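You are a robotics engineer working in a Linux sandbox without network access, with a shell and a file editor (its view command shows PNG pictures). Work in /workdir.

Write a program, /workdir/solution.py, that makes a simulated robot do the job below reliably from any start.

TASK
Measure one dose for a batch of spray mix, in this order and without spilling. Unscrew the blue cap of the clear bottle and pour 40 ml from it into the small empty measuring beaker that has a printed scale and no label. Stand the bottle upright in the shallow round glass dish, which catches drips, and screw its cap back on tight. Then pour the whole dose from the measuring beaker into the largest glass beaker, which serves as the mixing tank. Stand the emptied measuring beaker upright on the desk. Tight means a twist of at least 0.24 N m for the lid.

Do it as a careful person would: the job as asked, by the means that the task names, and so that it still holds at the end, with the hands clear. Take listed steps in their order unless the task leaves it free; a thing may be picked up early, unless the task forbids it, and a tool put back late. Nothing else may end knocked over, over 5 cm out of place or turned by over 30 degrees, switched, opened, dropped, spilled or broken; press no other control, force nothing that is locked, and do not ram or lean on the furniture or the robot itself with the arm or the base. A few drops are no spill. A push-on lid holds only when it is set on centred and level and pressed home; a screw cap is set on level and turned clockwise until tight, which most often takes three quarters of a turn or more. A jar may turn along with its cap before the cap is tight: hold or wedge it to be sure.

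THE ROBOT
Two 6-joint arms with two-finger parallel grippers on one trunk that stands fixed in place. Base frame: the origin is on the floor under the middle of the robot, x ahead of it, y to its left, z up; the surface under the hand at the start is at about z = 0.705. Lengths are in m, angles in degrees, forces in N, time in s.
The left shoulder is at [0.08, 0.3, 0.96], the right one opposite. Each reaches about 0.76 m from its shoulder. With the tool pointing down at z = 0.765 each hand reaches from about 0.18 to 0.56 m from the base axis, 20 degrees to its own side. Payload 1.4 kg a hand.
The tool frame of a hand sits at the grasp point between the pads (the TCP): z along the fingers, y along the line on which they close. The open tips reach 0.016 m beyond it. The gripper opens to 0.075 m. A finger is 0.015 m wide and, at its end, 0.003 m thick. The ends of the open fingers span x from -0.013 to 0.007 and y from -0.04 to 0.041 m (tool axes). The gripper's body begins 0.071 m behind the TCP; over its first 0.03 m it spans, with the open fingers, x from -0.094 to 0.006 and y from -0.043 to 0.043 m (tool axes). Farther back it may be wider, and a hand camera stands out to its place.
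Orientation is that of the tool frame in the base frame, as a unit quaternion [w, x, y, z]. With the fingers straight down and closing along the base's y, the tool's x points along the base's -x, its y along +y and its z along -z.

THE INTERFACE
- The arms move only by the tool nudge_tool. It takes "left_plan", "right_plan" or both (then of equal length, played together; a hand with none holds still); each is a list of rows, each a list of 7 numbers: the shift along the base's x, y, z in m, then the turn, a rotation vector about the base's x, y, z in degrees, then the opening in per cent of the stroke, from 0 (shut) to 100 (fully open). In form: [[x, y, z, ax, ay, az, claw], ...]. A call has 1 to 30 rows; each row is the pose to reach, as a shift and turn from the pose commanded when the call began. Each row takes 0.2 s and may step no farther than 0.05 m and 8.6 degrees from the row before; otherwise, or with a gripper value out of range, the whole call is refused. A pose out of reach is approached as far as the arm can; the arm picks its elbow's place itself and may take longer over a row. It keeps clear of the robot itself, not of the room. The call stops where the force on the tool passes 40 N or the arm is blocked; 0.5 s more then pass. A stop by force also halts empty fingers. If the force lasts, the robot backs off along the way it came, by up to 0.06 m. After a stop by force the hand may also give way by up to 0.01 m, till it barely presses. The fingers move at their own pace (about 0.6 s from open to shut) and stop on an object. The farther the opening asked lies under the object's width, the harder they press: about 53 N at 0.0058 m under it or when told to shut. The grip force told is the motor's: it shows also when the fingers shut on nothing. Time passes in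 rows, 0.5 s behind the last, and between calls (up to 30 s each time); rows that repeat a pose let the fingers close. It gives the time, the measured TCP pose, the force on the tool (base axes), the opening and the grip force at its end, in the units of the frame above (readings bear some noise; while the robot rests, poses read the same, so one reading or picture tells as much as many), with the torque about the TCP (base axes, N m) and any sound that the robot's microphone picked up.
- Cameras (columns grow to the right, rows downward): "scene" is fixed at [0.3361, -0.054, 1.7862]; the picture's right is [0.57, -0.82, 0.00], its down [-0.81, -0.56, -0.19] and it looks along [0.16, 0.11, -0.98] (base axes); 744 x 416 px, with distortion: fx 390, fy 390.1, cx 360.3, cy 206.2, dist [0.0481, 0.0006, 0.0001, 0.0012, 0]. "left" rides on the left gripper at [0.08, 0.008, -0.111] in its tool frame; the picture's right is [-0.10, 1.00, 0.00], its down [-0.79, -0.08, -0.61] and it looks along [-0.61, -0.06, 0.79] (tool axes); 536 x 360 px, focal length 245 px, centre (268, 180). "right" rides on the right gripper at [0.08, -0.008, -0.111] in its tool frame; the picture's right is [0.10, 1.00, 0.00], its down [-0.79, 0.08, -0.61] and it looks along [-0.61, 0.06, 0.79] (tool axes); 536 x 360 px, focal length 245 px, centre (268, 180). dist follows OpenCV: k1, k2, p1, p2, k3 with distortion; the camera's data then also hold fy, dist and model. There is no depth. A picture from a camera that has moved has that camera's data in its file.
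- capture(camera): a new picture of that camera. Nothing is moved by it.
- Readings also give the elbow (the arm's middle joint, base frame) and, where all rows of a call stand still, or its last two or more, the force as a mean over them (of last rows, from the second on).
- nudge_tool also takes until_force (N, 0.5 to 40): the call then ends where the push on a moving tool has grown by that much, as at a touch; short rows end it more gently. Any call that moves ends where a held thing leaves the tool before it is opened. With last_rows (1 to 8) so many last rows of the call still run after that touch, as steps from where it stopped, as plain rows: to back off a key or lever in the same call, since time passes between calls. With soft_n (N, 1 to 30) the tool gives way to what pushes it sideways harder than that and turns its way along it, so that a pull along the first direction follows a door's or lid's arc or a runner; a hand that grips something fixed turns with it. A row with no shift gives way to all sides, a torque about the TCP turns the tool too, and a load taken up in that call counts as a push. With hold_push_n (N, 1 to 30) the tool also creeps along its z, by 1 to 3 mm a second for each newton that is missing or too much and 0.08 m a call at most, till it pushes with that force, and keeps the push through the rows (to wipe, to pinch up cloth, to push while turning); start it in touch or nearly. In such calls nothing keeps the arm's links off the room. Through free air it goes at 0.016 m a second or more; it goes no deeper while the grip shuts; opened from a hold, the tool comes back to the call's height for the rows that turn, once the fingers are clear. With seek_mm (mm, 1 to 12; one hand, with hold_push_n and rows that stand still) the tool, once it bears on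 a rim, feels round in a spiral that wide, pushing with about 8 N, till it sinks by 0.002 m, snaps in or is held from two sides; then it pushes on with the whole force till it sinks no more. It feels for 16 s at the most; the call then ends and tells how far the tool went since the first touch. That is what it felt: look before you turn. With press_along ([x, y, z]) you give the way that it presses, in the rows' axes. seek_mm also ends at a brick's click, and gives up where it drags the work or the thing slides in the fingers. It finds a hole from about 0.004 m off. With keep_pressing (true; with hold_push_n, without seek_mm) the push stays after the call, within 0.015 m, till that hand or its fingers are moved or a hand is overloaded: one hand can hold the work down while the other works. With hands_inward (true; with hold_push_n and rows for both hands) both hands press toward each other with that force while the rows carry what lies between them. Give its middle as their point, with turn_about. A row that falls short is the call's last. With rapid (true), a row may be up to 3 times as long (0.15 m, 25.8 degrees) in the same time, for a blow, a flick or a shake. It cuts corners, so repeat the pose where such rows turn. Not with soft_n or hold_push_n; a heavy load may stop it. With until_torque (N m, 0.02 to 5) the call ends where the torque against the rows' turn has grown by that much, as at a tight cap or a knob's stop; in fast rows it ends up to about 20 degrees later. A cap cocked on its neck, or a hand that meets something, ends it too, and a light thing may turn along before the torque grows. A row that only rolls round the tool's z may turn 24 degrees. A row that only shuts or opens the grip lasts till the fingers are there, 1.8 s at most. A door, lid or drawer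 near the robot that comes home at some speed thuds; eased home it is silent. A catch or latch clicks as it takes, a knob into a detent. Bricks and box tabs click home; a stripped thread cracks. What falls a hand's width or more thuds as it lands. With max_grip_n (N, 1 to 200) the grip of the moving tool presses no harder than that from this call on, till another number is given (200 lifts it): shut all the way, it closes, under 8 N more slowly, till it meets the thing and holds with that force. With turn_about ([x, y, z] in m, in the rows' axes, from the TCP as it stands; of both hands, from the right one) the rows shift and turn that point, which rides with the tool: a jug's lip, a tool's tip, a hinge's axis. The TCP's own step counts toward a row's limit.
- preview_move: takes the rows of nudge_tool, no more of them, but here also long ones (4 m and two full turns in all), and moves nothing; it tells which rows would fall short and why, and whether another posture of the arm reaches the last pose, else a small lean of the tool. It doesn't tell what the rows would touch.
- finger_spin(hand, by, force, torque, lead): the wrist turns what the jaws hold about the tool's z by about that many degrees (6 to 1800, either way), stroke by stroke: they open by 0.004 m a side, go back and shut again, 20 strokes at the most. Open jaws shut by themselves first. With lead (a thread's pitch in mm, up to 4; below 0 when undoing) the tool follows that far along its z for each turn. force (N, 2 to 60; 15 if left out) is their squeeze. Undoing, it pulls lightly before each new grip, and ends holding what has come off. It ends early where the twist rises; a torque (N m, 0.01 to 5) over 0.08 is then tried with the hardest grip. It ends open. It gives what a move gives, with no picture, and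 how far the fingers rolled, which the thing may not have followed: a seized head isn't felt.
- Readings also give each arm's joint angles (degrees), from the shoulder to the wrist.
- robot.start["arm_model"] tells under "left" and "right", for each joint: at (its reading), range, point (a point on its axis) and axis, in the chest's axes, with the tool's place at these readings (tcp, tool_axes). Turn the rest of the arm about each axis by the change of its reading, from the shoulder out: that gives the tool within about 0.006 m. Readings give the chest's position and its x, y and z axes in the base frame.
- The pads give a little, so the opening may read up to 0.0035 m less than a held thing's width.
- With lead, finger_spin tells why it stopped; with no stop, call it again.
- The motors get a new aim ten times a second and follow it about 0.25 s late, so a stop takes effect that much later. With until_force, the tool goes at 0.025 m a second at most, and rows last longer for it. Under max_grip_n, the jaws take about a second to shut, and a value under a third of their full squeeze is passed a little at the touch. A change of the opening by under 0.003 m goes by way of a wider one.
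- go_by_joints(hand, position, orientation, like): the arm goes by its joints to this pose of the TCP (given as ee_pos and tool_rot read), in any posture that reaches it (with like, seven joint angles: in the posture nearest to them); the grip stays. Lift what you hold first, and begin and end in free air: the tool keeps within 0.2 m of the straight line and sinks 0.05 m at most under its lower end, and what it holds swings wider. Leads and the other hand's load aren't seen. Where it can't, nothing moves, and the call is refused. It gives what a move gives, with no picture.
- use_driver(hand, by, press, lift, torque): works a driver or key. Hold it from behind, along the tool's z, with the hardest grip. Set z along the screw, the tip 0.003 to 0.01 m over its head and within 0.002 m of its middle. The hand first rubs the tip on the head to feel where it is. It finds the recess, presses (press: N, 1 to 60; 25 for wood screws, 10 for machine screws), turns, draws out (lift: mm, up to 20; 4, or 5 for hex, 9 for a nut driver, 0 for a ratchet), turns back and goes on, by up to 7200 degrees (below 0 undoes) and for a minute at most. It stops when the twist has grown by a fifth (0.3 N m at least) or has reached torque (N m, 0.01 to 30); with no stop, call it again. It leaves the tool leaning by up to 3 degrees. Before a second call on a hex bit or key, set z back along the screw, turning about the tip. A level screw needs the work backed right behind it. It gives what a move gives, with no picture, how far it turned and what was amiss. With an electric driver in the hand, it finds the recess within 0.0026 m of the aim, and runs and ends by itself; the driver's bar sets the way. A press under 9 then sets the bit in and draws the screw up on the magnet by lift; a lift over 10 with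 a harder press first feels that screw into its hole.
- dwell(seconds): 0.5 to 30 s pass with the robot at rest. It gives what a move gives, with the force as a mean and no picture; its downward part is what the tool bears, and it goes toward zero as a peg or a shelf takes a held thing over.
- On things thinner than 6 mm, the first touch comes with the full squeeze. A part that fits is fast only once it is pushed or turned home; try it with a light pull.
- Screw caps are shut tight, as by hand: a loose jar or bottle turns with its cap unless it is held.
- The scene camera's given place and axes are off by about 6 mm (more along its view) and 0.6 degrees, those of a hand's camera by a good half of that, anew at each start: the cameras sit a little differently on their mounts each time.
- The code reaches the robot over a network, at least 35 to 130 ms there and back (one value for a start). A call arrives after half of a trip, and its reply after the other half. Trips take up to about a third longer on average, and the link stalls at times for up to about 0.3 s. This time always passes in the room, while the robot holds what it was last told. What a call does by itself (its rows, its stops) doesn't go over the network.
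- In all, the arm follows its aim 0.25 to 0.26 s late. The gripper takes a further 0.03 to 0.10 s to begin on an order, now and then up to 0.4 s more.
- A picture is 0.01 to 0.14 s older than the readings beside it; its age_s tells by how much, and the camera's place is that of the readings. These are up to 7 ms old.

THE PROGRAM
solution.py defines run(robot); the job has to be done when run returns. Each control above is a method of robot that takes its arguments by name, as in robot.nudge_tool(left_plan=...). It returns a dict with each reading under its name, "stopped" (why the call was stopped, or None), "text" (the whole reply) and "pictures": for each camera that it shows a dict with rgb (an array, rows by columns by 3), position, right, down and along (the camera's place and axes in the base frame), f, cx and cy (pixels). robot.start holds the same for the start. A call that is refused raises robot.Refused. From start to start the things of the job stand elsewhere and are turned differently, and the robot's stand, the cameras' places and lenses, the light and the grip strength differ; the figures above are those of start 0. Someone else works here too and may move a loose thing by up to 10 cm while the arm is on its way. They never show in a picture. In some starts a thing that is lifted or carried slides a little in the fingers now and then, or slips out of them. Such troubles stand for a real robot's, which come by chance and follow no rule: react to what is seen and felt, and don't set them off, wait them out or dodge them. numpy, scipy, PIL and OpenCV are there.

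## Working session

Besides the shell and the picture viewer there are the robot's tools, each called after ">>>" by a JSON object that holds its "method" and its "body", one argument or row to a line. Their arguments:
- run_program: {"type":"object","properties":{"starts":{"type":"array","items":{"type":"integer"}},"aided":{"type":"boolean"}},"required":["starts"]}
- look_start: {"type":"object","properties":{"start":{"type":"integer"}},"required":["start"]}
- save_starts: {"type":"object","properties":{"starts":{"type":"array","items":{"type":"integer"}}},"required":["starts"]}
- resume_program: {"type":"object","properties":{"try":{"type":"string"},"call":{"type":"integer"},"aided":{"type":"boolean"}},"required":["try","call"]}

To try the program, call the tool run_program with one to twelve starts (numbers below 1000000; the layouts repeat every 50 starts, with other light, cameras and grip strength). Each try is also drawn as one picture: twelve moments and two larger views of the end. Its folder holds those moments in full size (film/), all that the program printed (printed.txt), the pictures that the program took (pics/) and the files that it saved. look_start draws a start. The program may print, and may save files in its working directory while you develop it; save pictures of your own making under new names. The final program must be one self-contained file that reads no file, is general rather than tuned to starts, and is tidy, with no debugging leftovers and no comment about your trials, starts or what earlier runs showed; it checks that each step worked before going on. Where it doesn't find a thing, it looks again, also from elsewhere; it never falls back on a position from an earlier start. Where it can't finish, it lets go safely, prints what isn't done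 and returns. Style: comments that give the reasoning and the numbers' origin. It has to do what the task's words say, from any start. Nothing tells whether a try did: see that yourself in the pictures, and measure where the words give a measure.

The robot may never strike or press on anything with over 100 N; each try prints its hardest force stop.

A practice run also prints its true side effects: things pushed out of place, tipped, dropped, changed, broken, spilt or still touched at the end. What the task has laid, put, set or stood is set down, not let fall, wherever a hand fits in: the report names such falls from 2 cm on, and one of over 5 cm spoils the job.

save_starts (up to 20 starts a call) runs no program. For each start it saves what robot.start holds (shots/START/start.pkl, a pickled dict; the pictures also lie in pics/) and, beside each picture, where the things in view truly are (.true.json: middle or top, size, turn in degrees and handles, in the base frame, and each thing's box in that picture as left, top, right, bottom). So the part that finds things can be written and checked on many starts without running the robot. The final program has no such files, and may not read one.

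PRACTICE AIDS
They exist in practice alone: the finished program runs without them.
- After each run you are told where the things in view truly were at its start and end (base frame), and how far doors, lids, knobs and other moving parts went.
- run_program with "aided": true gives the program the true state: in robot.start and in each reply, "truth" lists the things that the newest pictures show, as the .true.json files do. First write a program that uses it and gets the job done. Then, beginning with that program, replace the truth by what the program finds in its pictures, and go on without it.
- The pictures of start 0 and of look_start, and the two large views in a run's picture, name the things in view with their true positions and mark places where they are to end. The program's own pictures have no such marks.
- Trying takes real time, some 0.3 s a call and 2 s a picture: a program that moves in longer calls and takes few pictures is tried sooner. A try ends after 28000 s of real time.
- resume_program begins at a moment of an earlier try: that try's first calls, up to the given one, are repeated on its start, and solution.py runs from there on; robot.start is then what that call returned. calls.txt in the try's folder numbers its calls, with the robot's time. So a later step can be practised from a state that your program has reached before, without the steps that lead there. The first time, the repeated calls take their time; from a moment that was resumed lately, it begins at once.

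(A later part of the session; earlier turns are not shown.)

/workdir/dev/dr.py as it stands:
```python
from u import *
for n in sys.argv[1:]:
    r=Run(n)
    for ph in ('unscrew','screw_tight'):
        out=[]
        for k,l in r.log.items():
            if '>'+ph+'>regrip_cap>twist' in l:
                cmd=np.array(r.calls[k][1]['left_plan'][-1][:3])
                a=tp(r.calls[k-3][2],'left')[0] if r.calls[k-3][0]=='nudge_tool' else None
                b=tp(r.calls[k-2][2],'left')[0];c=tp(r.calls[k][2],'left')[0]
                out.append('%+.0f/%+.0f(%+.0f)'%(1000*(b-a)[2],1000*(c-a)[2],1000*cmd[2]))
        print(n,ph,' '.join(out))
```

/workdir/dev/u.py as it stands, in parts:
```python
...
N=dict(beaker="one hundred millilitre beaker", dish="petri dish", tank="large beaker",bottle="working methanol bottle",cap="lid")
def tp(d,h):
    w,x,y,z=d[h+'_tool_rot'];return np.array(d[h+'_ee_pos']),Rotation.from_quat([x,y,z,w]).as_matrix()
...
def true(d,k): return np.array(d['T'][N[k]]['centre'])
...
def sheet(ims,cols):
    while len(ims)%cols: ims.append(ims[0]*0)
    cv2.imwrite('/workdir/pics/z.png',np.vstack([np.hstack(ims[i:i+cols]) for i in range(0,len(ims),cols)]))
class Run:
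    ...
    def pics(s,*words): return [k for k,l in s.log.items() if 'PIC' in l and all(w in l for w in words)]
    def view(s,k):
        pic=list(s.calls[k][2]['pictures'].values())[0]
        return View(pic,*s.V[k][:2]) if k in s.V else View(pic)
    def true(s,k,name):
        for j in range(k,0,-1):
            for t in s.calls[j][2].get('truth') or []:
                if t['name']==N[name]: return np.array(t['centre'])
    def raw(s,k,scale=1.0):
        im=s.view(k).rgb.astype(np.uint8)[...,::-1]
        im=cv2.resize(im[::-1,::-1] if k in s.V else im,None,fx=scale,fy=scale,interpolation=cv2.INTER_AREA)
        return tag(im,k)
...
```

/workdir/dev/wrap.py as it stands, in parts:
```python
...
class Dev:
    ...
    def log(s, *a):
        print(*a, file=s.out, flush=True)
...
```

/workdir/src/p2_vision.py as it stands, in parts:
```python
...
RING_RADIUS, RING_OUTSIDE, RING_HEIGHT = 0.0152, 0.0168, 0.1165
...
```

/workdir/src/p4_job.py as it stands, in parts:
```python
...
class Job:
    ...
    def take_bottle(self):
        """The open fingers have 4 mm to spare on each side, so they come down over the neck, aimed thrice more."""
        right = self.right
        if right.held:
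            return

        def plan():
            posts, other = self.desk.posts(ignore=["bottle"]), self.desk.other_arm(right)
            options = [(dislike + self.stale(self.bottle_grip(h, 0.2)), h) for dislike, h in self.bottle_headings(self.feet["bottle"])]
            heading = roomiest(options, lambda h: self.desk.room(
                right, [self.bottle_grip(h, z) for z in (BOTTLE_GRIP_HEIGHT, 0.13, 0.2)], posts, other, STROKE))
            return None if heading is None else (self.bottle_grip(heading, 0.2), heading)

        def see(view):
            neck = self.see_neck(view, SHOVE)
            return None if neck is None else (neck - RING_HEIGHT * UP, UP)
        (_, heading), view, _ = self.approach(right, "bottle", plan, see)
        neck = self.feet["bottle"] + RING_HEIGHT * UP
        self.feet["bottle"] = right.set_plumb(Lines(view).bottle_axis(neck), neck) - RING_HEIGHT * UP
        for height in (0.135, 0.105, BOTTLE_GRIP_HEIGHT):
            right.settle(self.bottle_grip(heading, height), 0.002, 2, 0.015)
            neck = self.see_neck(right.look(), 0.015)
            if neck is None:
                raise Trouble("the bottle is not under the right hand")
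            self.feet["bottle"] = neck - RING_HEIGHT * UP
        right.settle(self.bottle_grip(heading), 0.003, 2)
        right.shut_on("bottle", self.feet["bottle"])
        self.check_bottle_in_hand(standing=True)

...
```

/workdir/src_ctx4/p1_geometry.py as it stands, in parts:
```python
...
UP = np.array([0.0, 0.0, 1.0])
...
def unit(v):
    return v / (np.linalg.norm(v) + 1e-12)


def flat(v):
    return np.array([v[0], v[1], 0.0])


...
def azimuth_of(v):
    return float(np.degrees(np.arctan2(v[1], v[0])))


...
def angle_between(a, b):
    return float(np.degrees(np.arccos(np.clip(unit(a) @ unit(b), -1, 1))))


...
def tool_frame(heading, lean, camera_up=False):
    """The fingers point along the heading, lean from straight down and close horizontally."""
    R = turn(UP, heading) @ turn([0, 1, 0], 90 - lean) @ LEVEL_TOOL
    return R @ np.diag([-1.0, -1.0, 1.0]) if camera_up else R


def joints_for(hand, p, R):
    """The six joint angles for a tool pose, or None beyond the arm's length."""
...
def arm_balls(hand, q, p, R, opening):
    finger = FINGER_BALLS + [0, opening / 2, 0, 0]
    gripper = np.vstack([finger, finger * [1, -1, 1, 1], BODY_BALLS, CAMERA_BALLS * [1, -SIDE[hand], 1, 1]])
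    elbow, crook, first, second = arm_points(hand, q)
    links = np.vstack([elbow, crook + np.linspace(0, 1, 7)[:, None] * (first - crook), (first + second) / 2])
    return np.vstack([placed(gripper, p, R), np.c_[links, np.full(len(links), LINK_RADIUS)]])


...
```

View /workdir/pics/z.png

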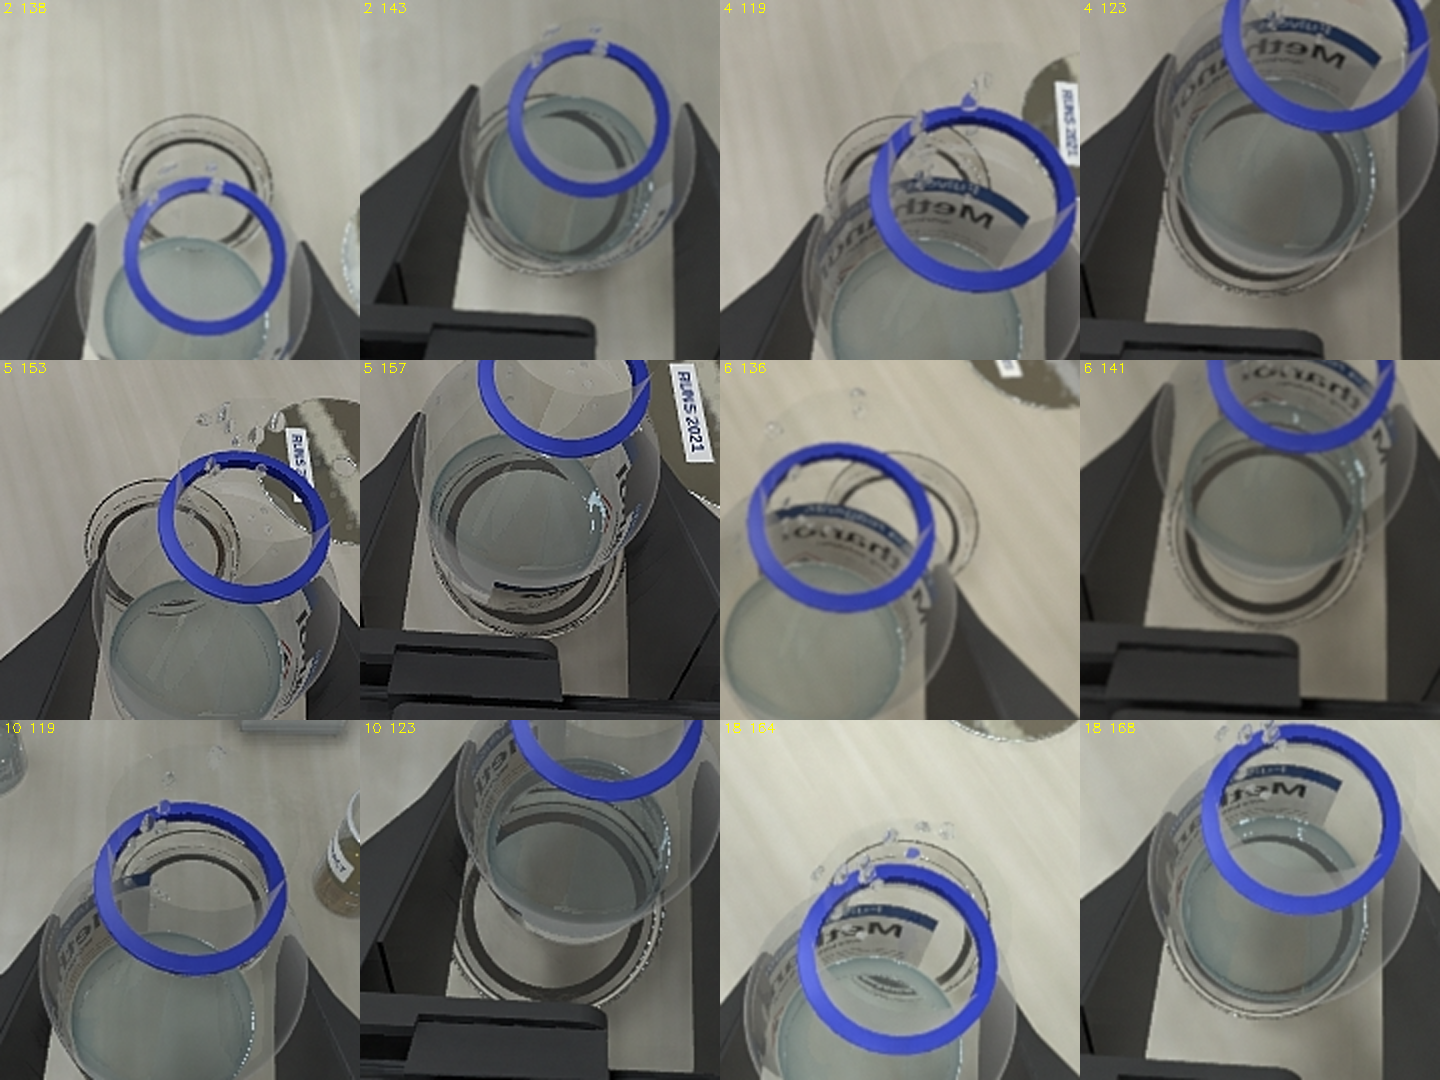

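```bash
cd /workdir/dev; sed -i "s/a=tp(r.calls\[k-3\]\[2\],'left')\[0\] if r.calls\[k-3\]\[0\]=='nudge_tool' else None/a=tp(r.calls[k-3][2],'left')[0]/" dr.py; python dr.py 012_start{2,4,5,6,9,10,18} 011_start{3,9}; python - <<'E'
from u import *
r=Run('012_start2');ims=[]
ks=[k for k in r.pics('seat_cap') if 194<k<232];print(ks)
for k in (196,198,200,228):
    if k in ks: ims.append(r.raw(k,1.2))
sheet(ims,2)
E
grep -n "^19[5-9] " ../runs/012_start2/log.txt | cut -c1-200
```

```text
012_start2 unscrew +1/+10(+0) +2/+4(-7) +1/-12(-12) +1/-0(-2)
[195, 198, 200, 204, 206, 208, 210, 212, 214, 216, 218, 220, 222, 224, 226, 228, 230]
329:195 t221 recap>seat_cap>off_seat PIC left
332:196 t222 recap>seat_cap L1 d(1,-2,0) r(-0,-0,-0) c0 ->(356,-169,858) F(-3,10,3) M(-43,-3,-8) o31.9  |B(356,-162,776) t1 y32 |L(354,-159,853) t1 y-30
333:197 t223 recap>seat_cap>shift L5 d(0,0,-15) r(0,0,0) c0 ->(358,-175,857) F(-2,8,6) M(-71,-7,-9) o31.9  |B(358,-166,776) t1 y31 |L(357,-166,852) t2 y-30
334:198 t223 recap>seat_cap>off_seat PIC left
337:199 t240 recap>seat_cap L3 d(0,0,0) r(0,0,0) c0 ->(359,-174,856) F(3,-3,8) M(9,5,-9) o31.9 hold_push_n=5 seek_mm=4 press_along=[0, 0, -1] TXT:the left tool went since the first touch: [0.0009, 0.0Traceback (most recent call last):
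  File "/workdir/dev/dr.py", line 9, in <module>
    a=tp(r.calls[k-3][2],'left')[0]
      ~~^^^^^^^^^^^^^^^^^^^^^^^^
  File "/workdir/dev/u.py", line 6, in tp
    w,x,y,z=d[h+'_tool_rot'];return np.array(d[h+'_ee_pos']),Rotation.from_quat([x,y,z,w]).as_matrix()
            ~^^^^^^^^^^^^^^^
KeyError: 'left_tool_rot'
```

```bash
cd /workdir/dev; sed -i "s/a=tp(r.calls\[k-3\]\[2\],'left')\[0\]/a=tp(r.calls[k-3 if r.calls[k-3][0]=='nudge_tool' else k-4][2],'left')[0]/" dr.py; python dr.py 012_start{2,4,5,6,9,10,18} 011_start{3,9} 2>&1 | tail -20; sed -n 312,334p ../runs/012_start2/log.txt | grep -v "PIC\|cap_from" | cut -c1-170
```

```text
012_start2 unscrew +1/+10(+0) +2/+4(-7) +1/-12(-12) +1/-0(-2)
012_start2 screw_tight -0/-10(+0) +1/-3(+9) +2/+13(+14) +1/+3(+4) +0/-6(+1)
012_start4 unscrew +3/+0(+0) +2/+2(+2) +3/+1(+0) +3/-0(-1)
012_start4 screw_tight -3/-16(+0) -3/-2(+12) -2/+12(+14) -3/+0(+4) +0/-3(+3)
012_start5 unscrew -2/+11(+0) -2/+2(-9) -2/-16(-18) -2/-3(-4)
012_start5 screw_tight +2/-66(+0) +3/-12(+0) +3/+8(+10) +3/+2(+4) +3/-8(+3) +1/+3(+8)
012_start6 unscrew +6/+0(+0) +6/+5(+2) +5/+13(-1) +6/-20(-18)
012_start6 screw_tight -0/-21(+0) +17/+30(+17) +8/-25(-12) +5/+7(+9) -1/-5(+3)
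012_start9 unscrew -4/-1(+0) -4/+3(+2) -3/+17(-0) -4/-8(-15)
012_start9 screw_tight +1/-17(+0) +5/+12(+14) +5/+2(+4) +6/-0(+1) +2/-5(+0)
012_start10 unscrew +4/+0(+0) +4/+2(+1) +3/+2(+2) +3/+1(+1)
012_start10 screw_tight -4/-17(+0) -3/+7(+12) -2/+4(+7) -3/-11(+3) -1/+3(+11)
012_start18 unscrew -4/+15(+0) -0/+17(+6) -11/+12(+7) -10/+26(+10)
012_start18 screw_tight +2/-11(+0) +12/-4(+8) +16/+2(+9) +23/-7(-3) -2/-16(-7)
011_start3 unscrew -5/+0(+0) -5/+1(+0) -5/+2(+0) -5/+0(+0)
011_start3 screw_tight +5/-15(+0) +7/+1(+0) +7/-0(+0) +6/-1(+0) +6/-1(+0) +0/-3(+0)
011_start9 unscrew -4/-2(+0) -4/+1(+0) -4/+1(+0) -4/+0(+0)
011_start9 screw_tight +4/-18(+0) +2/+2(+0) +6/-1(+0) +4/-5(+0) +2/-6(+0) +0/-1(+0)
186 t217 recap>seat_cap L1 d(-2,-2,0) r(0,0,-0) c0 ->(358,-164,858) F(-1,5,1) M(-29,-5,-7) o31.9 
    fit_ring near(354.8,-164.8,827.7) -> (354.6,-164.7,827.8)
188 t218 recap>seat_cap L1 d(-2,-2,0) r(0,0,-0) c0 ->(356,-164,858) F(-4,11,2) M(-42,-7,-4) o31.9  |B(355,-160,776) t1 y32
    fit_ring near(354.6,-164.7,827.8) -> (354.4,-165.4,828.0)
190 t219 recap>seat_cap L1 d(-0,-3,0) r(-0,-0,-0) c0 ->(357,-166,858) F(-3,9,2) M(-40,-5,2) o31.9  |L(355,-157,853) t1 y-30
    fit_ring near(354.4,-165.4,828.0) -> (354.8,-166.2,828.3)
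192 t220 recap>seat_cap L1 d(-1,-2,0) r(-0,-0,-0) c0 ->(356,-166,858) F(-1,6,2) M(-35,4,-4) o31.9 
    fit_ring near(354.8,-166.2,828.3) -> (354.6,-166.5,828.6)
194 t221 recap>seat_cap L1 d(-0,-2,0) r(-0,-0,-0) c0 ->(356,-167,858) F(-4,12,3) M(-38,7,-14) o31.9 
    fit_ring near(354.6,-166.5,828.6) -> (354.7,-167.9,828.2)
196 t222 recap>seat_cap L1 d(1,-2,0) r(-0,-0,-0) c0 ->(356,-169,858) F(-3,10,3) M(-43,-3,-8) o31.9  |B(356,-162,776) t1 y32 |L(354,-159,853) t1 y-30
197 t223 recap>seat_cap>shift L5 d(0,0,-15) r(0,0,0) c0 ->(358,-175,857) F(-2,8,6) M(-71,-7,-9) o31.9  |B(358,-166,776) t1 y31 |L(357,-166,852) t2 y-30
```

View /workdir/pics/z.png

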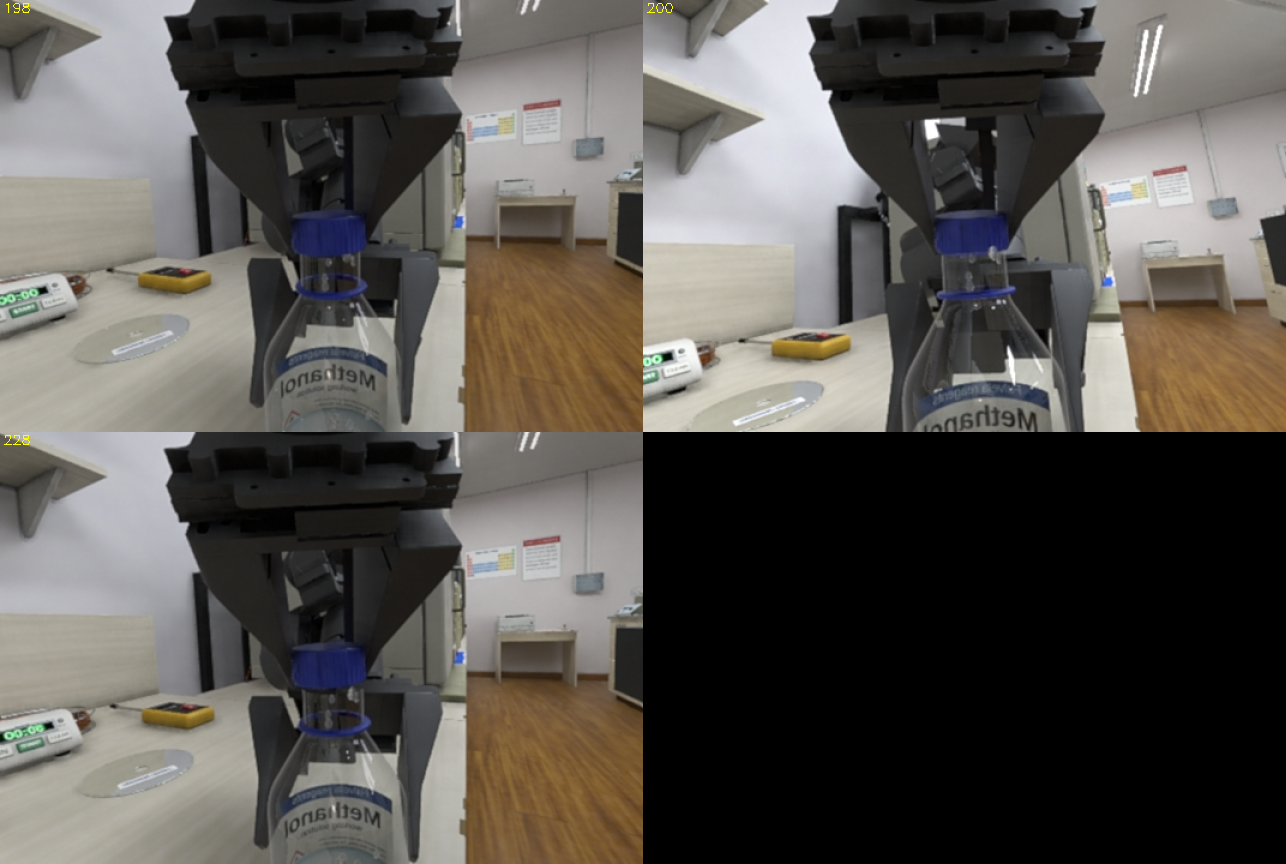

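```bash
cd /workdir/dev; cat > hb.py <<'E'
from u import *
for n in sys.argv[1:]:
    r=Run(n);out=[]
    cam=None
    for k in r.pics('check_bottle_in_hand'):
        (p,R),held=r.V[k][2:4];v=r.view(k);cam=(v.position-p)@R
        R0=tool_frame(0,56,True)
        b=r.true(k,'bottle')
        out.append('%d foot%s ax%s tz%.0f'%(k,(R0@held[1]*1000).round(),((R0@held[2])[:2]*57.3).round(),1000*(p[2]-b[2]+.066)))
    print(n,'cam',(cam*1000).round(),'; '.join(out).replace('. ',' ').replace('.]',']'))
E
python hb.py 012_start{2,4,5,6,9,10,18}
```

```text
012_start2 cam [  85.   -5. -116.] 17 foot[ -4  -0 -64] ax[ 0 -0] tz66; 29 foot[ -4   0 -66] ax[1 0] tz67; 90 foot[ -6   1 -65] ax[1 0] tz76; 139 foot[ -3   2 -72] ax[-1 -1] tz77; 148 foot[  5   3 -74] ax[-7 -2] tz76; 166 foot[  5   0 -75] ax[-7 -1] tz77; 326 foot[  4   0 -75] ax[-7  5] tz77
012_start4 cam [  74.  -10. -104.] 18 foot[ -6  -0 -65] ax[ 0 -1] tz69; 31 foot[ -6   0 -66] ax[ 1 -1] tz68; 77 foot[ -7   0 -65] ax[ 1 -1] tz71; 120 foot[ -7   0 -67] ax[ 1 -1] tz68; 137 foot[ -6   0 -66] ax[ 1 -1] tz70; 156 foot[ -6  -0 -67] ax[ 0 -0] tz70; 231 foot[ -8   0 -68] ax[1 2] tz71
012_start5 cam [  81.  -13. -118.] 19 foot[ -3   0 -64] ax[-0  0] tz62; 33 foot[ -3   0 -65] ax[0 1] tz61; 108 foot[ -3  -2 -65] ax[0 1] tz64; 154 foot[ -5  -2 -66] ax[2 1] tz61; 161 foot[ -5  -2 -66] ax[2 1] tz61; 186 foot[ -3  -0 -67] ax[1 1] tz61; 221 foot[ -3   0 -67] ax[2 1] tz62; 301 foot[ -6  -0 -61] ax[2 2] tz63
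012_start6 cam [  79.   -7. -110.] 17 foot[ -4  -0 -67] ax[0 0] tz65; 88 foot[ -3  -0 -66] ax[0 0] tz67; 137 foot[ -4  -0 -67] ax[0 0] tz68; 157 foot[ -3  -0 -68] ax[-0  0] tz70; 237 foot[ -5  -0 -69] ax[0 4] tz71
012_start9 cam [  84.   -9. -115.] 16 foot[ -4   0 -67] ax[ 0 -0] tz66; 29 foot[ -4  -0 -67] ax[ 1 -0] tz69; 92 foot[ -5   0 -67] ax[ 1 -0] tz69; 137 foot[ -8   0 -68] ax[ 3 -0] tz68; 154 foot[ -7   0 -68] ax[ 3 -0] tz69; 227 foot[ -6   0 -69] ax[3 2] tz70
012_start10 cam [  78.   -7. -108.] 19 foot[ -1   0 -65] ax[-0  0] tz64; 31 foot[ -3   0 -66] ax[1 0] tz66; 73 foot[ -4   0 -66] ax[1 0] tz67; 120 foot[ -4   1 -67] ax[ 2 -0] tz67; 140 foot[ -4  -0 -67] ax[1 0] tz68; 216 foot[ -4   0 -68] ax[1 1] tz70
012_start18 cam [  77.   -7. -110.] 18 foot[ -4   0 -64] ax[-0 -0] tz60; 32 foot[ -3  -0 -64] ax[1 0] tz61; 125 foot[ -4  -0 -64] ax[1 0] tz64; 165 foot[  3  -0 -64] ax[-6  0] tz63; 184 foot[  3   0 -65] ax[-7  0] tz61; 294 foot[  3  -0 -66] ax[-7  3] tz62
```

```bash
cd /workdir/dev; cat > gp.py <<'E'
from u import *
for n in sys.argv[1:]:
    r=Run(n);out=[]
    kb=[k for k in r.pics('recap','check_bottle_in_hand')][0];(pr,Rr),held=r.V[kb][2:4]
    k=[k for k in r.pics('seat_cap')];k=min(k,key=lambda k:r.true(k,'cap')[2]) if n!='012_start2' else 195
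    (pl,Rl),hl=r.V[k][2:4];cap=pl+Rl@(hl[1]+.008*hl[2])
    ring=pr+Rr@(held[1]+RING_HEIGHT*held[2]);dz=r.true(k,'cap')[2]-r.true(k,'bottle')[2]-.05
    pl=pl+ring+dz*UP-cap
    a=arm_balls('left',joints_for('left',pl,Rl),pl,Rl,.033);b=arm_balls('right',joints_for('right',pr,Rr),pr,Rr,.065)
    D=np.linalg.norm(a[:,None,:3]-b[:,:3],axis=2)-a[:,None,3]-b[:,3];i,j=np.unravel_index(D.argmin(),D.shape)
    print(n,'gap %.0f'%(D.min()*1000),'L ball',i,((a[i,:3]-pl)@Rl*1000).round(),'R ball',j,((b[j,:3]-pr)@Rr*1000).round(),'at',((a[i,:3]-cap)*1000).round(),'between %.0f'%((azimuth_of(Rl[:,2])-azimuth_of(Rr[:,2]))%360),'cam gap',(D[:12,31:34].min()*1000).round())
E
python gp.py 012_start{2,4,5,6,9,10,18}; grep "stand_in_dish\|Pour\|tip_to" ../runs/012_start18/log.txt | grep "|B" | sed -E 's/ R[0-9]+ d.* o([0-9.]+) / o\1/' | cut -c1-120 | sed -n '1,4p;16,40p'
```

```text
012_start2 gap -0 L ball 11 [-40. -30. -55.] R ball 31 [  86.   -8. -119.] at [-24.  -2.  68.] between 194 cam gap -0.0
012_start4 gap 19 L ball 11 [-40. -30. -55.] R ball 31 [  86.   -8. -119.] at [-28.  -0.  66.] between 193 cam gap 19.0
012_start5 gap 37 L ball 9 [-25. -23. -30.] R ball 31 [  86.   -8. -119.] at [-35.   3.  38.] between 196 cam gap 37.0
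012_start6 gap 18 L ball 11 [-40. -30. -55.] R ball 31 [  86.   -8. -119.] at [-21.  11.  59.] between 196 cam gap 18.0
012_start9 gap 15 L ball 11 [-40. -31. -55.] R ball 31 [  86.   -8. -119.] at [-33. -13.  72.] between 213 cam gap 15.0
012_start10 gap 18 L ball 11 [-40. -31. -55.] R ball 31 [  86.   -8. -119.] at [-20.  -4.  64.] between 196 cam gap 18.0
012_start18 gap 10 L ball 11 [-40. -30. -55.] R ball 31 [  86.   -8. -119.] at [-34.  15.  53.] between 196 cam gap 10.0
126 t120 pour_dose>meter>aim>tip_to o63.1 |B(501,-130,814) t27 y-128
128 t123 pour_dose>meter>aim>tip_to o63.4 |B(492,-133,797) t58 y-131
130 t124 pour_dose>meter>aim>tip_to o63.4 |B(501,-122,797) t66 y-132
132 t125 pour_dose>meter>aim>tip_to o63.4 |B(497,-121,790) t70 y-132
150 t158 pour_dose>meter>tip_to o63.4 |B(497,-115,801) t82 y-133
152 t161 pour_dose>meter>tip_to o63.4 |B(500,-116,810) t90 y-134
153 t164 pour_dose>meter>tip_to o63.4 |B(496,-114,805) t83 y-133
155 t166 pour_dose>meter>tip_to o63.4 |B(500,-115,811) t91 y-134
156 t169 pour_dose>meter>tip_to o63.4 |B(498,-113,808) t85 y-133
158 t172 pour_dose>meter>tip_to o63.4 |B(501,-116,812) t91 y-134
159 t175 pour_dose>meter>tip_to o63.4 |B(497,-112,808) t85 y-133
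161 t179 pour_dose>tip_to o63.4 |B(521,-117,824) t3 y-129
162 t183 stand_in_dish>approach>travel o63.4 |B(452,-478,823) t0 y-172
166 t186 stand_in_dish>travel o63.4 |B(513,-427,801) t1 y-173
167 t187 stand_in_dish>settle o63.4 |B(513,-425,796) t2 y-173
169 t188 stand_in_dish>settle o63.4 |B(515,-419,788) t2 y-172
170 t189 stand_in_dish>settle o63.4 |B(518,-421,790) t1 y-172
171 t190 stand_in_dish>put_down>lower_to_touch>settle o63.4 |B(516,-420,778) t1 y-172
172 t191 stand_in_dish>put_down>lower_to_touch o63.4 |B(519,-422,776) t1 y-172
```

```bash
cd /workdir/dev; cat > hb2.py <<'E'
from u import *
n=sys.argv[1];r=Run(n)
for k in range(int(sys.argv[2]),int(sys.argv[3])):
    c=r.calls[k]
    if c[0]!='nudge_tool' or 'right_plan' not in c[1]: continue
    p,R=tp(c[2],'right');T=[t for t in c[2].get('truth') or [] if t['name']==N['bottle']]
    if not T: continue
    h=unit(flat(R[:,2]));Q=np.array([h,np.cross(UP,h),UP]);b=np.array(T[0]['centre']);cap=None
    print(k,r.log[k].split()[2][-25:],'lean %.1f'%angle_between(R[:,2],-UP),'roll %.1f'%np.degrees(R[2,1]),'bottle in tool',tool_frame(0,56,True)@((b-p)@R)*1000,'tilt',T[0].get('tilt'),'o%.1f'%(c[2]['right_opening']*1000))
E
python hb2.py 012_start18 120 127;python hb2.py 012_start18 159 176; python hb2.py 012_start2 84 94;  python hb2.py 012_start2 132 152; grep -A1 "check_bottle" ../runs/012_start18/log.txt | grep fit_ | cut -c1-100
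```

```text
122 pour_dose>lift>settle lean 54.0 roll -0.3 bottle in tool [-4.  -4.5  5.1] tilt 5 o63.6
123 pour_dose>lift>settle lean 54.3 roll -0.5 bottle in tool [-4.7 -4.1  4.8] tilt 6 o63.6
124 pour_dose>travel lean 54.6 roll -1.4 bottle in tool [-5.8 -3.6  2.1] tilt 6 o63.6
126 our_dose>meter>aim>tip_to lean 31.4 roll 16.3 bottle in tool [-4.6  3.  -3.4] tilt 27 o63.1
159 pour_dose>meter>tip_to lean 46.2 roll 30.8 bottle in tool [ 3.6  9.6 -0.9] tilt 85 o63.4
161 pour_dose>tip_to lean 46.7 roll 2.2 bottle in tool [-4.5 -0.9  1.1] tilt 3 o63.4
162 d_in_dish>approach>travel lean 48.5 roll 0.1 bottle in tool [ 6.5 -0.2  4. ] tilt 0 o63.4
163 and_in_dish>approach>wait lean 48.6 roll 0.2 bottle in tool [ 6.7 -0.1  3.8] tilt 0 o63.4
166 stand_in_dish>travel lean 48.5 roll -0.3 bottle in tool [3.6 0.6 1.1] tilt 1 o63.4
167 stand_in_dish>settle lean 48.1 roll -0.4 bottle in tool [3.1 0.8 1.7] tilt 2 o63.4
169 stand_in_dish>settle lean 48.2 roll -0.4 bottle in tool [4.  0.9 1.6] tilt 2 o63.4
170 stand_in_dish>settle lean 48.2 roll 0.6 bottle in tool [3.8 1.1 1.5] tilt 1 o63.4
171 own>lower_to_touch>settle lean 48.2 roll 0.0 bottle in tool [3.2 1.4 1.6] tilt 1 o63.4
172 h>put_down>lower_to_touch lean 48.3 roll 1.1 bottle in tool [3.6 1.  2. ] tilt 1 o63.4
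173 h>put_down>lower_to_touch lean 48.9 roll 0.9 bottle in tool [4.1 1.1 1.8] tilt 0 o63.4
174 h>put_down>lower_to_touch lean 48.9 roll 0.9 bottle in tool [3.5 1.  2.1] tilt 0 o63.4
175 recap>slide_dish lean 49.3 roll 1.4 bottle in tool [2.3 0.1 2.9] tilt 1 o63.4
87 pour_dose>lift>settle lean 57.3 roll -3.1 bottle in tool [-2.   2.9 -2.7] tilt 1 o63.4
88 pour_dose>lift>settle lean 57.9 roll -4.4 bottle in tool [-2.1  2.1 -8.7] tilt 2 o63.4
89 pour_dose>travel lean 57.4 roll -4.1 bottle in tool [-2.3  2.1 -9.9] tilt 1 o63.4
91 our_dose>meter>aim>tip_to lean 40.3 roll 19.0 bottle in tool [-3.1  3.4 -8.3] tilt 30 o63.4
92 our_dose>meter>aim>settle lean 39.3 roll 23.1 bottle in tool [-2.7  3.8 -8.2] tilt 35 o63.4
93 our_dose>meter>aim>tip_to lean 39.1 roll 34.9 bottle in tool [-2.   4.7 -8.7] tilt 55 o63.4
132 pour_dose>meter>tip_to lean 58.4 roll 41.6 bottle in tool [-3.2  4.3 -6.7] tilt 92 o63.3
133 pour_dose>meter>tip_to lean 55.4 roll 42.3 bottle in tool [-2.4  2.4 -5.3] tilt 86 o63.3
135 pour_dose>tip_to lean 54.3 roll 1.0 bottle in tool [  1.2   2.8 -12.1] tilt 5 o63.3
136 d_in_dish>approach>travel lean 56.9 roll -1.7 bottle in tool [  1.6   3.5 -11.2] tilt 7 o63.3
137 and_in_dish>approach>wait lean 56.9 roll -1.8 bottle in tool [  1.7   3.4 -11.1] tilt 7 o63.3
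140 stand_in_dish>travel lean 50.9 roll -3.8 bottle in tool [  0.5   3.6 -11.6] tilt 2 o63.3
141 stand_in_dish>settle lean 49.9 roll -2.6 bottle in tool [ -1.4   3.2 -10.5] tilt 0 o63.3
142 stand_in_dish>settle lean 50.0 roll -1.9 bottle in tool [ -1.1   2.9 -11.3] tilt 0 o63.3
144 d_in_dish>approach>travel lean 50.3 roll 0.1 bottle in tool [  1.9   2.9 -10.6] tilt 3 o63.3
145 d_in_dish>approach>settle lean 49.8 roll -1.3 bottle in tool [ 2.   3.4 -9.8] tilt 1 o63.3
146 and_in_dish>approach>wait lean 49.8 roll -1.5 bottle in tool [ 2.1  3.3 -9.7] tilt 1 o63.3
149 stand_in_dish>travel lean 49.4 roll -1.9 bottle in tool [  0.4   3.2 -10.5] tilt 1 o63.3
150 stand_in_dish>settle lean 49.6 roll -2.6 bottle in tool [ -1.1   3.3 -10.2] tilt 1 o63.3
151 stand_in_dish>settle lean 49.9 roll -2.2 bottle in tool [ -1.1   2.8 -11.1] tilt 0 o63.3
    fit_cap near(406.6,-236.5,831.0) -> (405.9,-236.5,831.0)
    fit_cap near(362.6,-179.1,829.5) -> (363.1,-180.7,830.1)
    fit_ring near(502.1,-131.7,858.6) -> (502.7,-138.0,857.6)
    fit_ring near(444.9,-486.8,872.7) -> (444.9,-486.9,872.5)
    fit_ring near(358.0,-180.3,822.2) -> (358.2,-181.1,822.4)
    fit_cap near(359.5,-183.2,834.5) -> (362.9,-180.3,833.8)
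```

```bash
cd /workdir; wc -l src/*.py dev/*.py; cat src/p1_geometry.py
```

```text
   181 src/p1_geometry.py
   521 src/p2_vision.py
   294 src/p3_motion.py
    92 src/p3b_dose.py
   764 src/p4_job.py
    69 dev/base.py
    68 dev/c2.py
     7 dev/c3.py
    55 dev/c4.py
    10 dev/c5.py
    48 dev/c6.py
    38 dev/coll.py
     9 dev/d1.py
    25 dev/d2.py
    12 dev/dr.py
    41 dev/e1.py
    42 dev/e2.py
    51 dev/e3.py
    63 dev/e4.py
   107 dev/e5.py
   122 dev/e6.py
   131 dev/e7.py
    64 dev/e8.py
    32 dev/g1.py
    16 dev/g2.py
    11 dev/gp.py
    10 dev/hb.py
     9 dev/hb2.py
    19 dev/kin.py
    13 dev/m1.py
    17 dev/m2.py
    10 dev/m3.py
    12 dev/m4.py
    96 dev/mock.py
    15 dev/mont.py
    43 dev/r1.py
    36 dev/rec.py
     5 dev/rp.py
    16 dev/sc.py
    21 dev/sc2.py
    14 dev/slip.py
    15 dev/st.py
    15 dev/st2.py
    15 dev/t1.py
    21 dev/t10.py
    25 dev/t11.py
    10 dev/t12.py
    15 dev/t13.py
    36 dev/t14.py
    30 dev/t15.py
    24 dev/t16.py
    20 dev/t17.py
    19 dev/t18.py
    13 dev/t19.py
     9 dev/t2.py
    11 dev/t20.py
    20 dev/t21.py
    24 dev/t22.py
    12 dev/t23.py
    11 dev/t24.py
    28 dev/t25.py
    51 dev/t26.py
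     9 dev/t27.py
    18 dev/t28.py
    15 dev/t29.py
    24 dev/t3.py
     7 dev/t30.py
    17 dev/t4.py
    16 dev/t5.py
    25 dev/t6.py
    28 dev/t7.py
     6 dev/t8.py
    25 dev/t9.py
    53 dev/u.py
    20 dev/u1.py
     7 dev/u2.py
     6 dev/v1.py
    10 dev/v10.py
     7 dev/v11.py
     9 dev/v12.py
     5 dev/v13.py
    11 dev/v2.py
    11 dev/v3.py
     9 dev/v4.py
    10 dev/v5.py
     7 dev/v6.py
    14 dev/v7.py
    12 dev/v8.py
    10 dev/v9.py
   136 dev/vis0.py
   117 dev/vis1.py
    52 dev/vis2.py
    33 dev/vis3.py
    29 dev/vis4.py
    95 dev/wrap.py
   119 dev/xlib.py
  4605 total
"""Measure 40 ml from the bottle into the measuring beaker, recap the bottle in the dish, tip the dose into the tank.

The right hand holds the bottle throughout. The left hand unscrews the cap, keeps it while its camera
watches the pour, screws it on again and then empties the measuring beaker. The cap needs both hands and
the dish usually lies beyond the left one, so the bottle is slid over in its dish for capping and slid back.

The pose readings are off by millimetres and degrees, but a hand's camera is fixed to its fingers, so every
fine step is aimed by that hand's own camera from close by. Lengths are in m and angles in degrees.
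"""
import itertools

import cv2
import numpy as np
from scipy.ndimage import map_coordinates
from scipy.optimize import least_squares, minimize
from scipy.spatial.transform import Rotation

# ---------------------------------------------------------------------------------------------- geometry

DESK = 0.705
UP = np.array([0.0, 0.0, 1.0])
SIDE = {"left": -1.0, "right": 1.0}


def unit(v):
    return v / (np.linalg.norm(v) + 1e-12)


def flat(v):
    return np.array([v[0], v[1], 0.0])


def on_desk(p):
    return np.array([p[0], p[1], DESK])


def apart(a, b):
    """Distance seen from above."""
    return float(np.hypot(a[0] - b[0], a[1] - b[1]))


def toward(azimuth):
    return np.array([np.cos(np.radians(azimuth)), np.sin(np.radians(azimuth)), 0.0])


def azimuth_of(v):
    return float(np.degrees(np.arctan2(v[1], v[0])))


def from_rotvec(v):
    return cv2.Rodrigues(np.radians(np.asarray(v, float)))[0]


def rotvec(R):
    return np.degrees(Rotation.from_matrix(R).as_rotvec())


def turn(axis, angle):
    return from_rotvec(np.asarray(axis, float) * angle)


def angle_between(a, b):
    return float(np.degrees(np.arccos(np.clip(unit(a) @ unit(b), -1, 1))))


def swing(a, b):
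    """The smallest rotation that takes direction a to direction b."""
    return turn(unit(np.cross(a, b)), angle_between(a, b))


def circle(centre, axis, radius, count=48):
    a = unit(np.cross(axis, [0.3, 0.9, 0.1]))
    t = np.linspace(0, 2 * np.pi, count, endpoint=False)[:, None]
    return centre + radius * (np.cos(t) * a + np.sin(t) * np.cross(axis, a))


# ------------------------------------------------------------------------------------------ arm and room

# Link lengths and joint ranges are those of robot.start["arm_model"], which is the same for every stand.
LEVEL_TOOL = np.array([[0.0, 0.0, 1.0], [0.0, 1.0, 0.0], [-1.0, 0.0, 0.0]])
UPPER_ARM, FOREARM, WRIST = 0.264, np.hypot(0.245, 0.06), 0.074
FOREARM_BEND = np.degrees(np.arctan2(0.06, 0.245))
WRIST_TO_TCP = np.array([0.044, 0.0, 0.1663])
# The elbow is straight at 14 degrees; its lower limit here leaves some reach for making up for sag.
JOINT_LOW = np.array([-148.0, -88.0, 20.0, -88.0, 2.0, -118.0])
JOINT_HIGH = np.array([173.0, 118.0, 175.0, 88.0, 178.0, 118.0])
STROKE = 0.075


def arm_base(hand):
    return np.array([0.06, -0.3 * SIDE[hand], 0.96])


def bearing(hand, p):
    return azimuth_of(p - arm_base(hand))


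def tool_frame(heading, lean, camera_up=False):
    """The fingers point along the heading, lean from straight down and close horizontally."""
    R = turn(UP, heading) @ turn([0, 1, 0], 90 - lean) @ LEVEL_TOOL
    return R @ np.diag([-1.0, -1.0, 1.0]) if camera_up else R


def joints_for(hand, p, R):
    """The six joint angles for a tool pose, or None beyond the arm's length."""
    side = SIDE[hand]
    wrist = p - R @ WRIST_TO_TCP - arm_base(hand)
    yaw = azimuth_of(wrist)
    M = turn(UP, -yaw) @ R @ LEVEL_TOOL.T
    pitch = (np.degrees(np.arctan2(-M[2, 0], M[0, 0])) + 135) % 360 - 45
    out = np.hypot(wrist[0], wrist[1]) - 0.02 - WRIST * np.sin(np.radians(pitch))
    up = wrist[2] - WRIST * np.cos(np.radians(pitch))
    cosine = (out ** 2 + up ** 2 - UPPER_ARM ** 2 - FOREARM ** 2) / (2 * UPPER_ARM * FOREARM)
    if abs(cosine) > 1:
        return None
    bend = np.arccos(cosine)
    shoulder = np.degrees(np.arctan2(out, up) - np.arctan2(FOREARM * np.sin(bend), UPPER_ARM + FOREARM * cosine))
    elbow = np.degrees(bend) + FOREARM_BEND
    sway, roll = np.degrees([np.arcsin(np.clip(M[1, 0], -1, 1)), np.arctan2(-M[1, 2], M[1, 1])])
    return np.array([side * yaw, shoulder, elbow, pitch - shoulder - elbow, 90 - side * sway, side * roll])


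def arm_points(hand, q):
    """The elbow, the forearm's crook and the two wrist joints."""
    outward = toward(SIDE[hand] * q[0])
    angles = np.radians([q[1], q[1] + q[2] - 90, q[1] + q[2], q[1] + q[2] + q[3]])[:, None]
    links = np.array([[UPPER_ARM], [0.06], [0.245], [WRIST]]) * (np.sin(angles) * outward + np.cos(angles) * UP)
    return arm_base(hand) + 0.02 * outward + np.cumsum(links, 0)


def pose_for(hand, q):
    side = SIDE[hand]
    R = (turn(UP, side * q[0]) @ turn([0, 1, 0], q[1] + q[2] + q[3] - 90) @ turn(UP, side * (90 - q[4]))
         @ turn([1, 0, 0], side * q[5]) @ LEVEL_TOOL)
    return arm_points(hand, q)[3] + R @ WRIST_TO_TCP, R


# The gripper as balls (x, y, z, radius in the tool frame), after the given spans of fingers, body and camera.
FINGER_BALLS = np.array([(-0.003, 0.002, 0.010, 0.007), (-0.008, 0.004, -0.010, 0.010), (-0.005, 0.009, -0.030, 0.011),
                         (-0.025, 0.007, -0.030, 0.010), (-0.008, 0.016, -0.055, 0.014), (-0.040, 0.014, -0.055, 0.014)])
BODY_BALLS = np.array([(x, y, -0.083, 0.012) for x in (-0.006, -0.03, -0.058, -0.082) for y in (-0.031, -0.01, 0.01, 0.031)]
                      + [(-0.044, 0, z, 0.034) for z in (-0.11, -0.138, -0.166)])
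CAMERA_BALLS = np.array([(0.086, 0.008, -0.119, 0.021), (0.055, 0.008, -0.125, 0.01), (0.03, 0.008, -0.13, 0.01)])
LINK_RADIUS = 0.047


def placed(balls, p, R):
    return np.c_[p + balls[:, :3] @ R.T, balls[:, 3]]


def arm_balls(hand, q, p, R, opening):
    finger = FINGER_BALLS + [0, opening / 2, 0, 0]
    gripper = np.vstack([finger, finger * [1, -1, 1, 1], BODY_BALLS, CAMERA_BALLS * [1, -SIDE[hand], 1, 1]])
    elbow, crook, first, second = arm_points(hand, q)
    links = np.vstack([elbow, crook + np.linspace(0, 1, 7)[:, None] * (first - crook), (first + second) / 2])
    return np.vstack([placed(gripper, p, R), np.c_[links, np.full(len(links), LINK_RADIUS)]])


def gap_to_balls(a, b):
    return float((np.linalg.norm(a[:, None, :3] - b[:, :3], axis=2) - a[:, None, 3] - b[:, 3]).min())


def gap_to_posts(balls, posts):
    """Posts are upright cylinders on the desk: rows of x, y, radius and the height of the top."""
    side = np.linalg.norm(balls[:, None, :2] - posts[:, :2], axis=2) - posts[:, 2]
    over = balls[:, None, 2] - posts[:, 3]
    distance = np.where((side > 0) & (over > 0), np.hypot(side, over), np.maximum(side, over))
    return float((distance - balls[:, None, 3]).min())


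def roomiest(options, room, enough=0.03, least=0.004):
    """Of (dislike, option) pairs the one whose room, counted up to enough, most exceeds its dislike (both in m)."""
    best, best_value = None, -np.inf
    for dislike, option in sorted(options, key=lambda pair: pair[0]):
        if enough - dislike <= best_value:
            break
        gap = min(room(option), enough)
        if gap >= least and gap - dislike > best_value:
            best, best_value = option, gap - dislike
    return best
```

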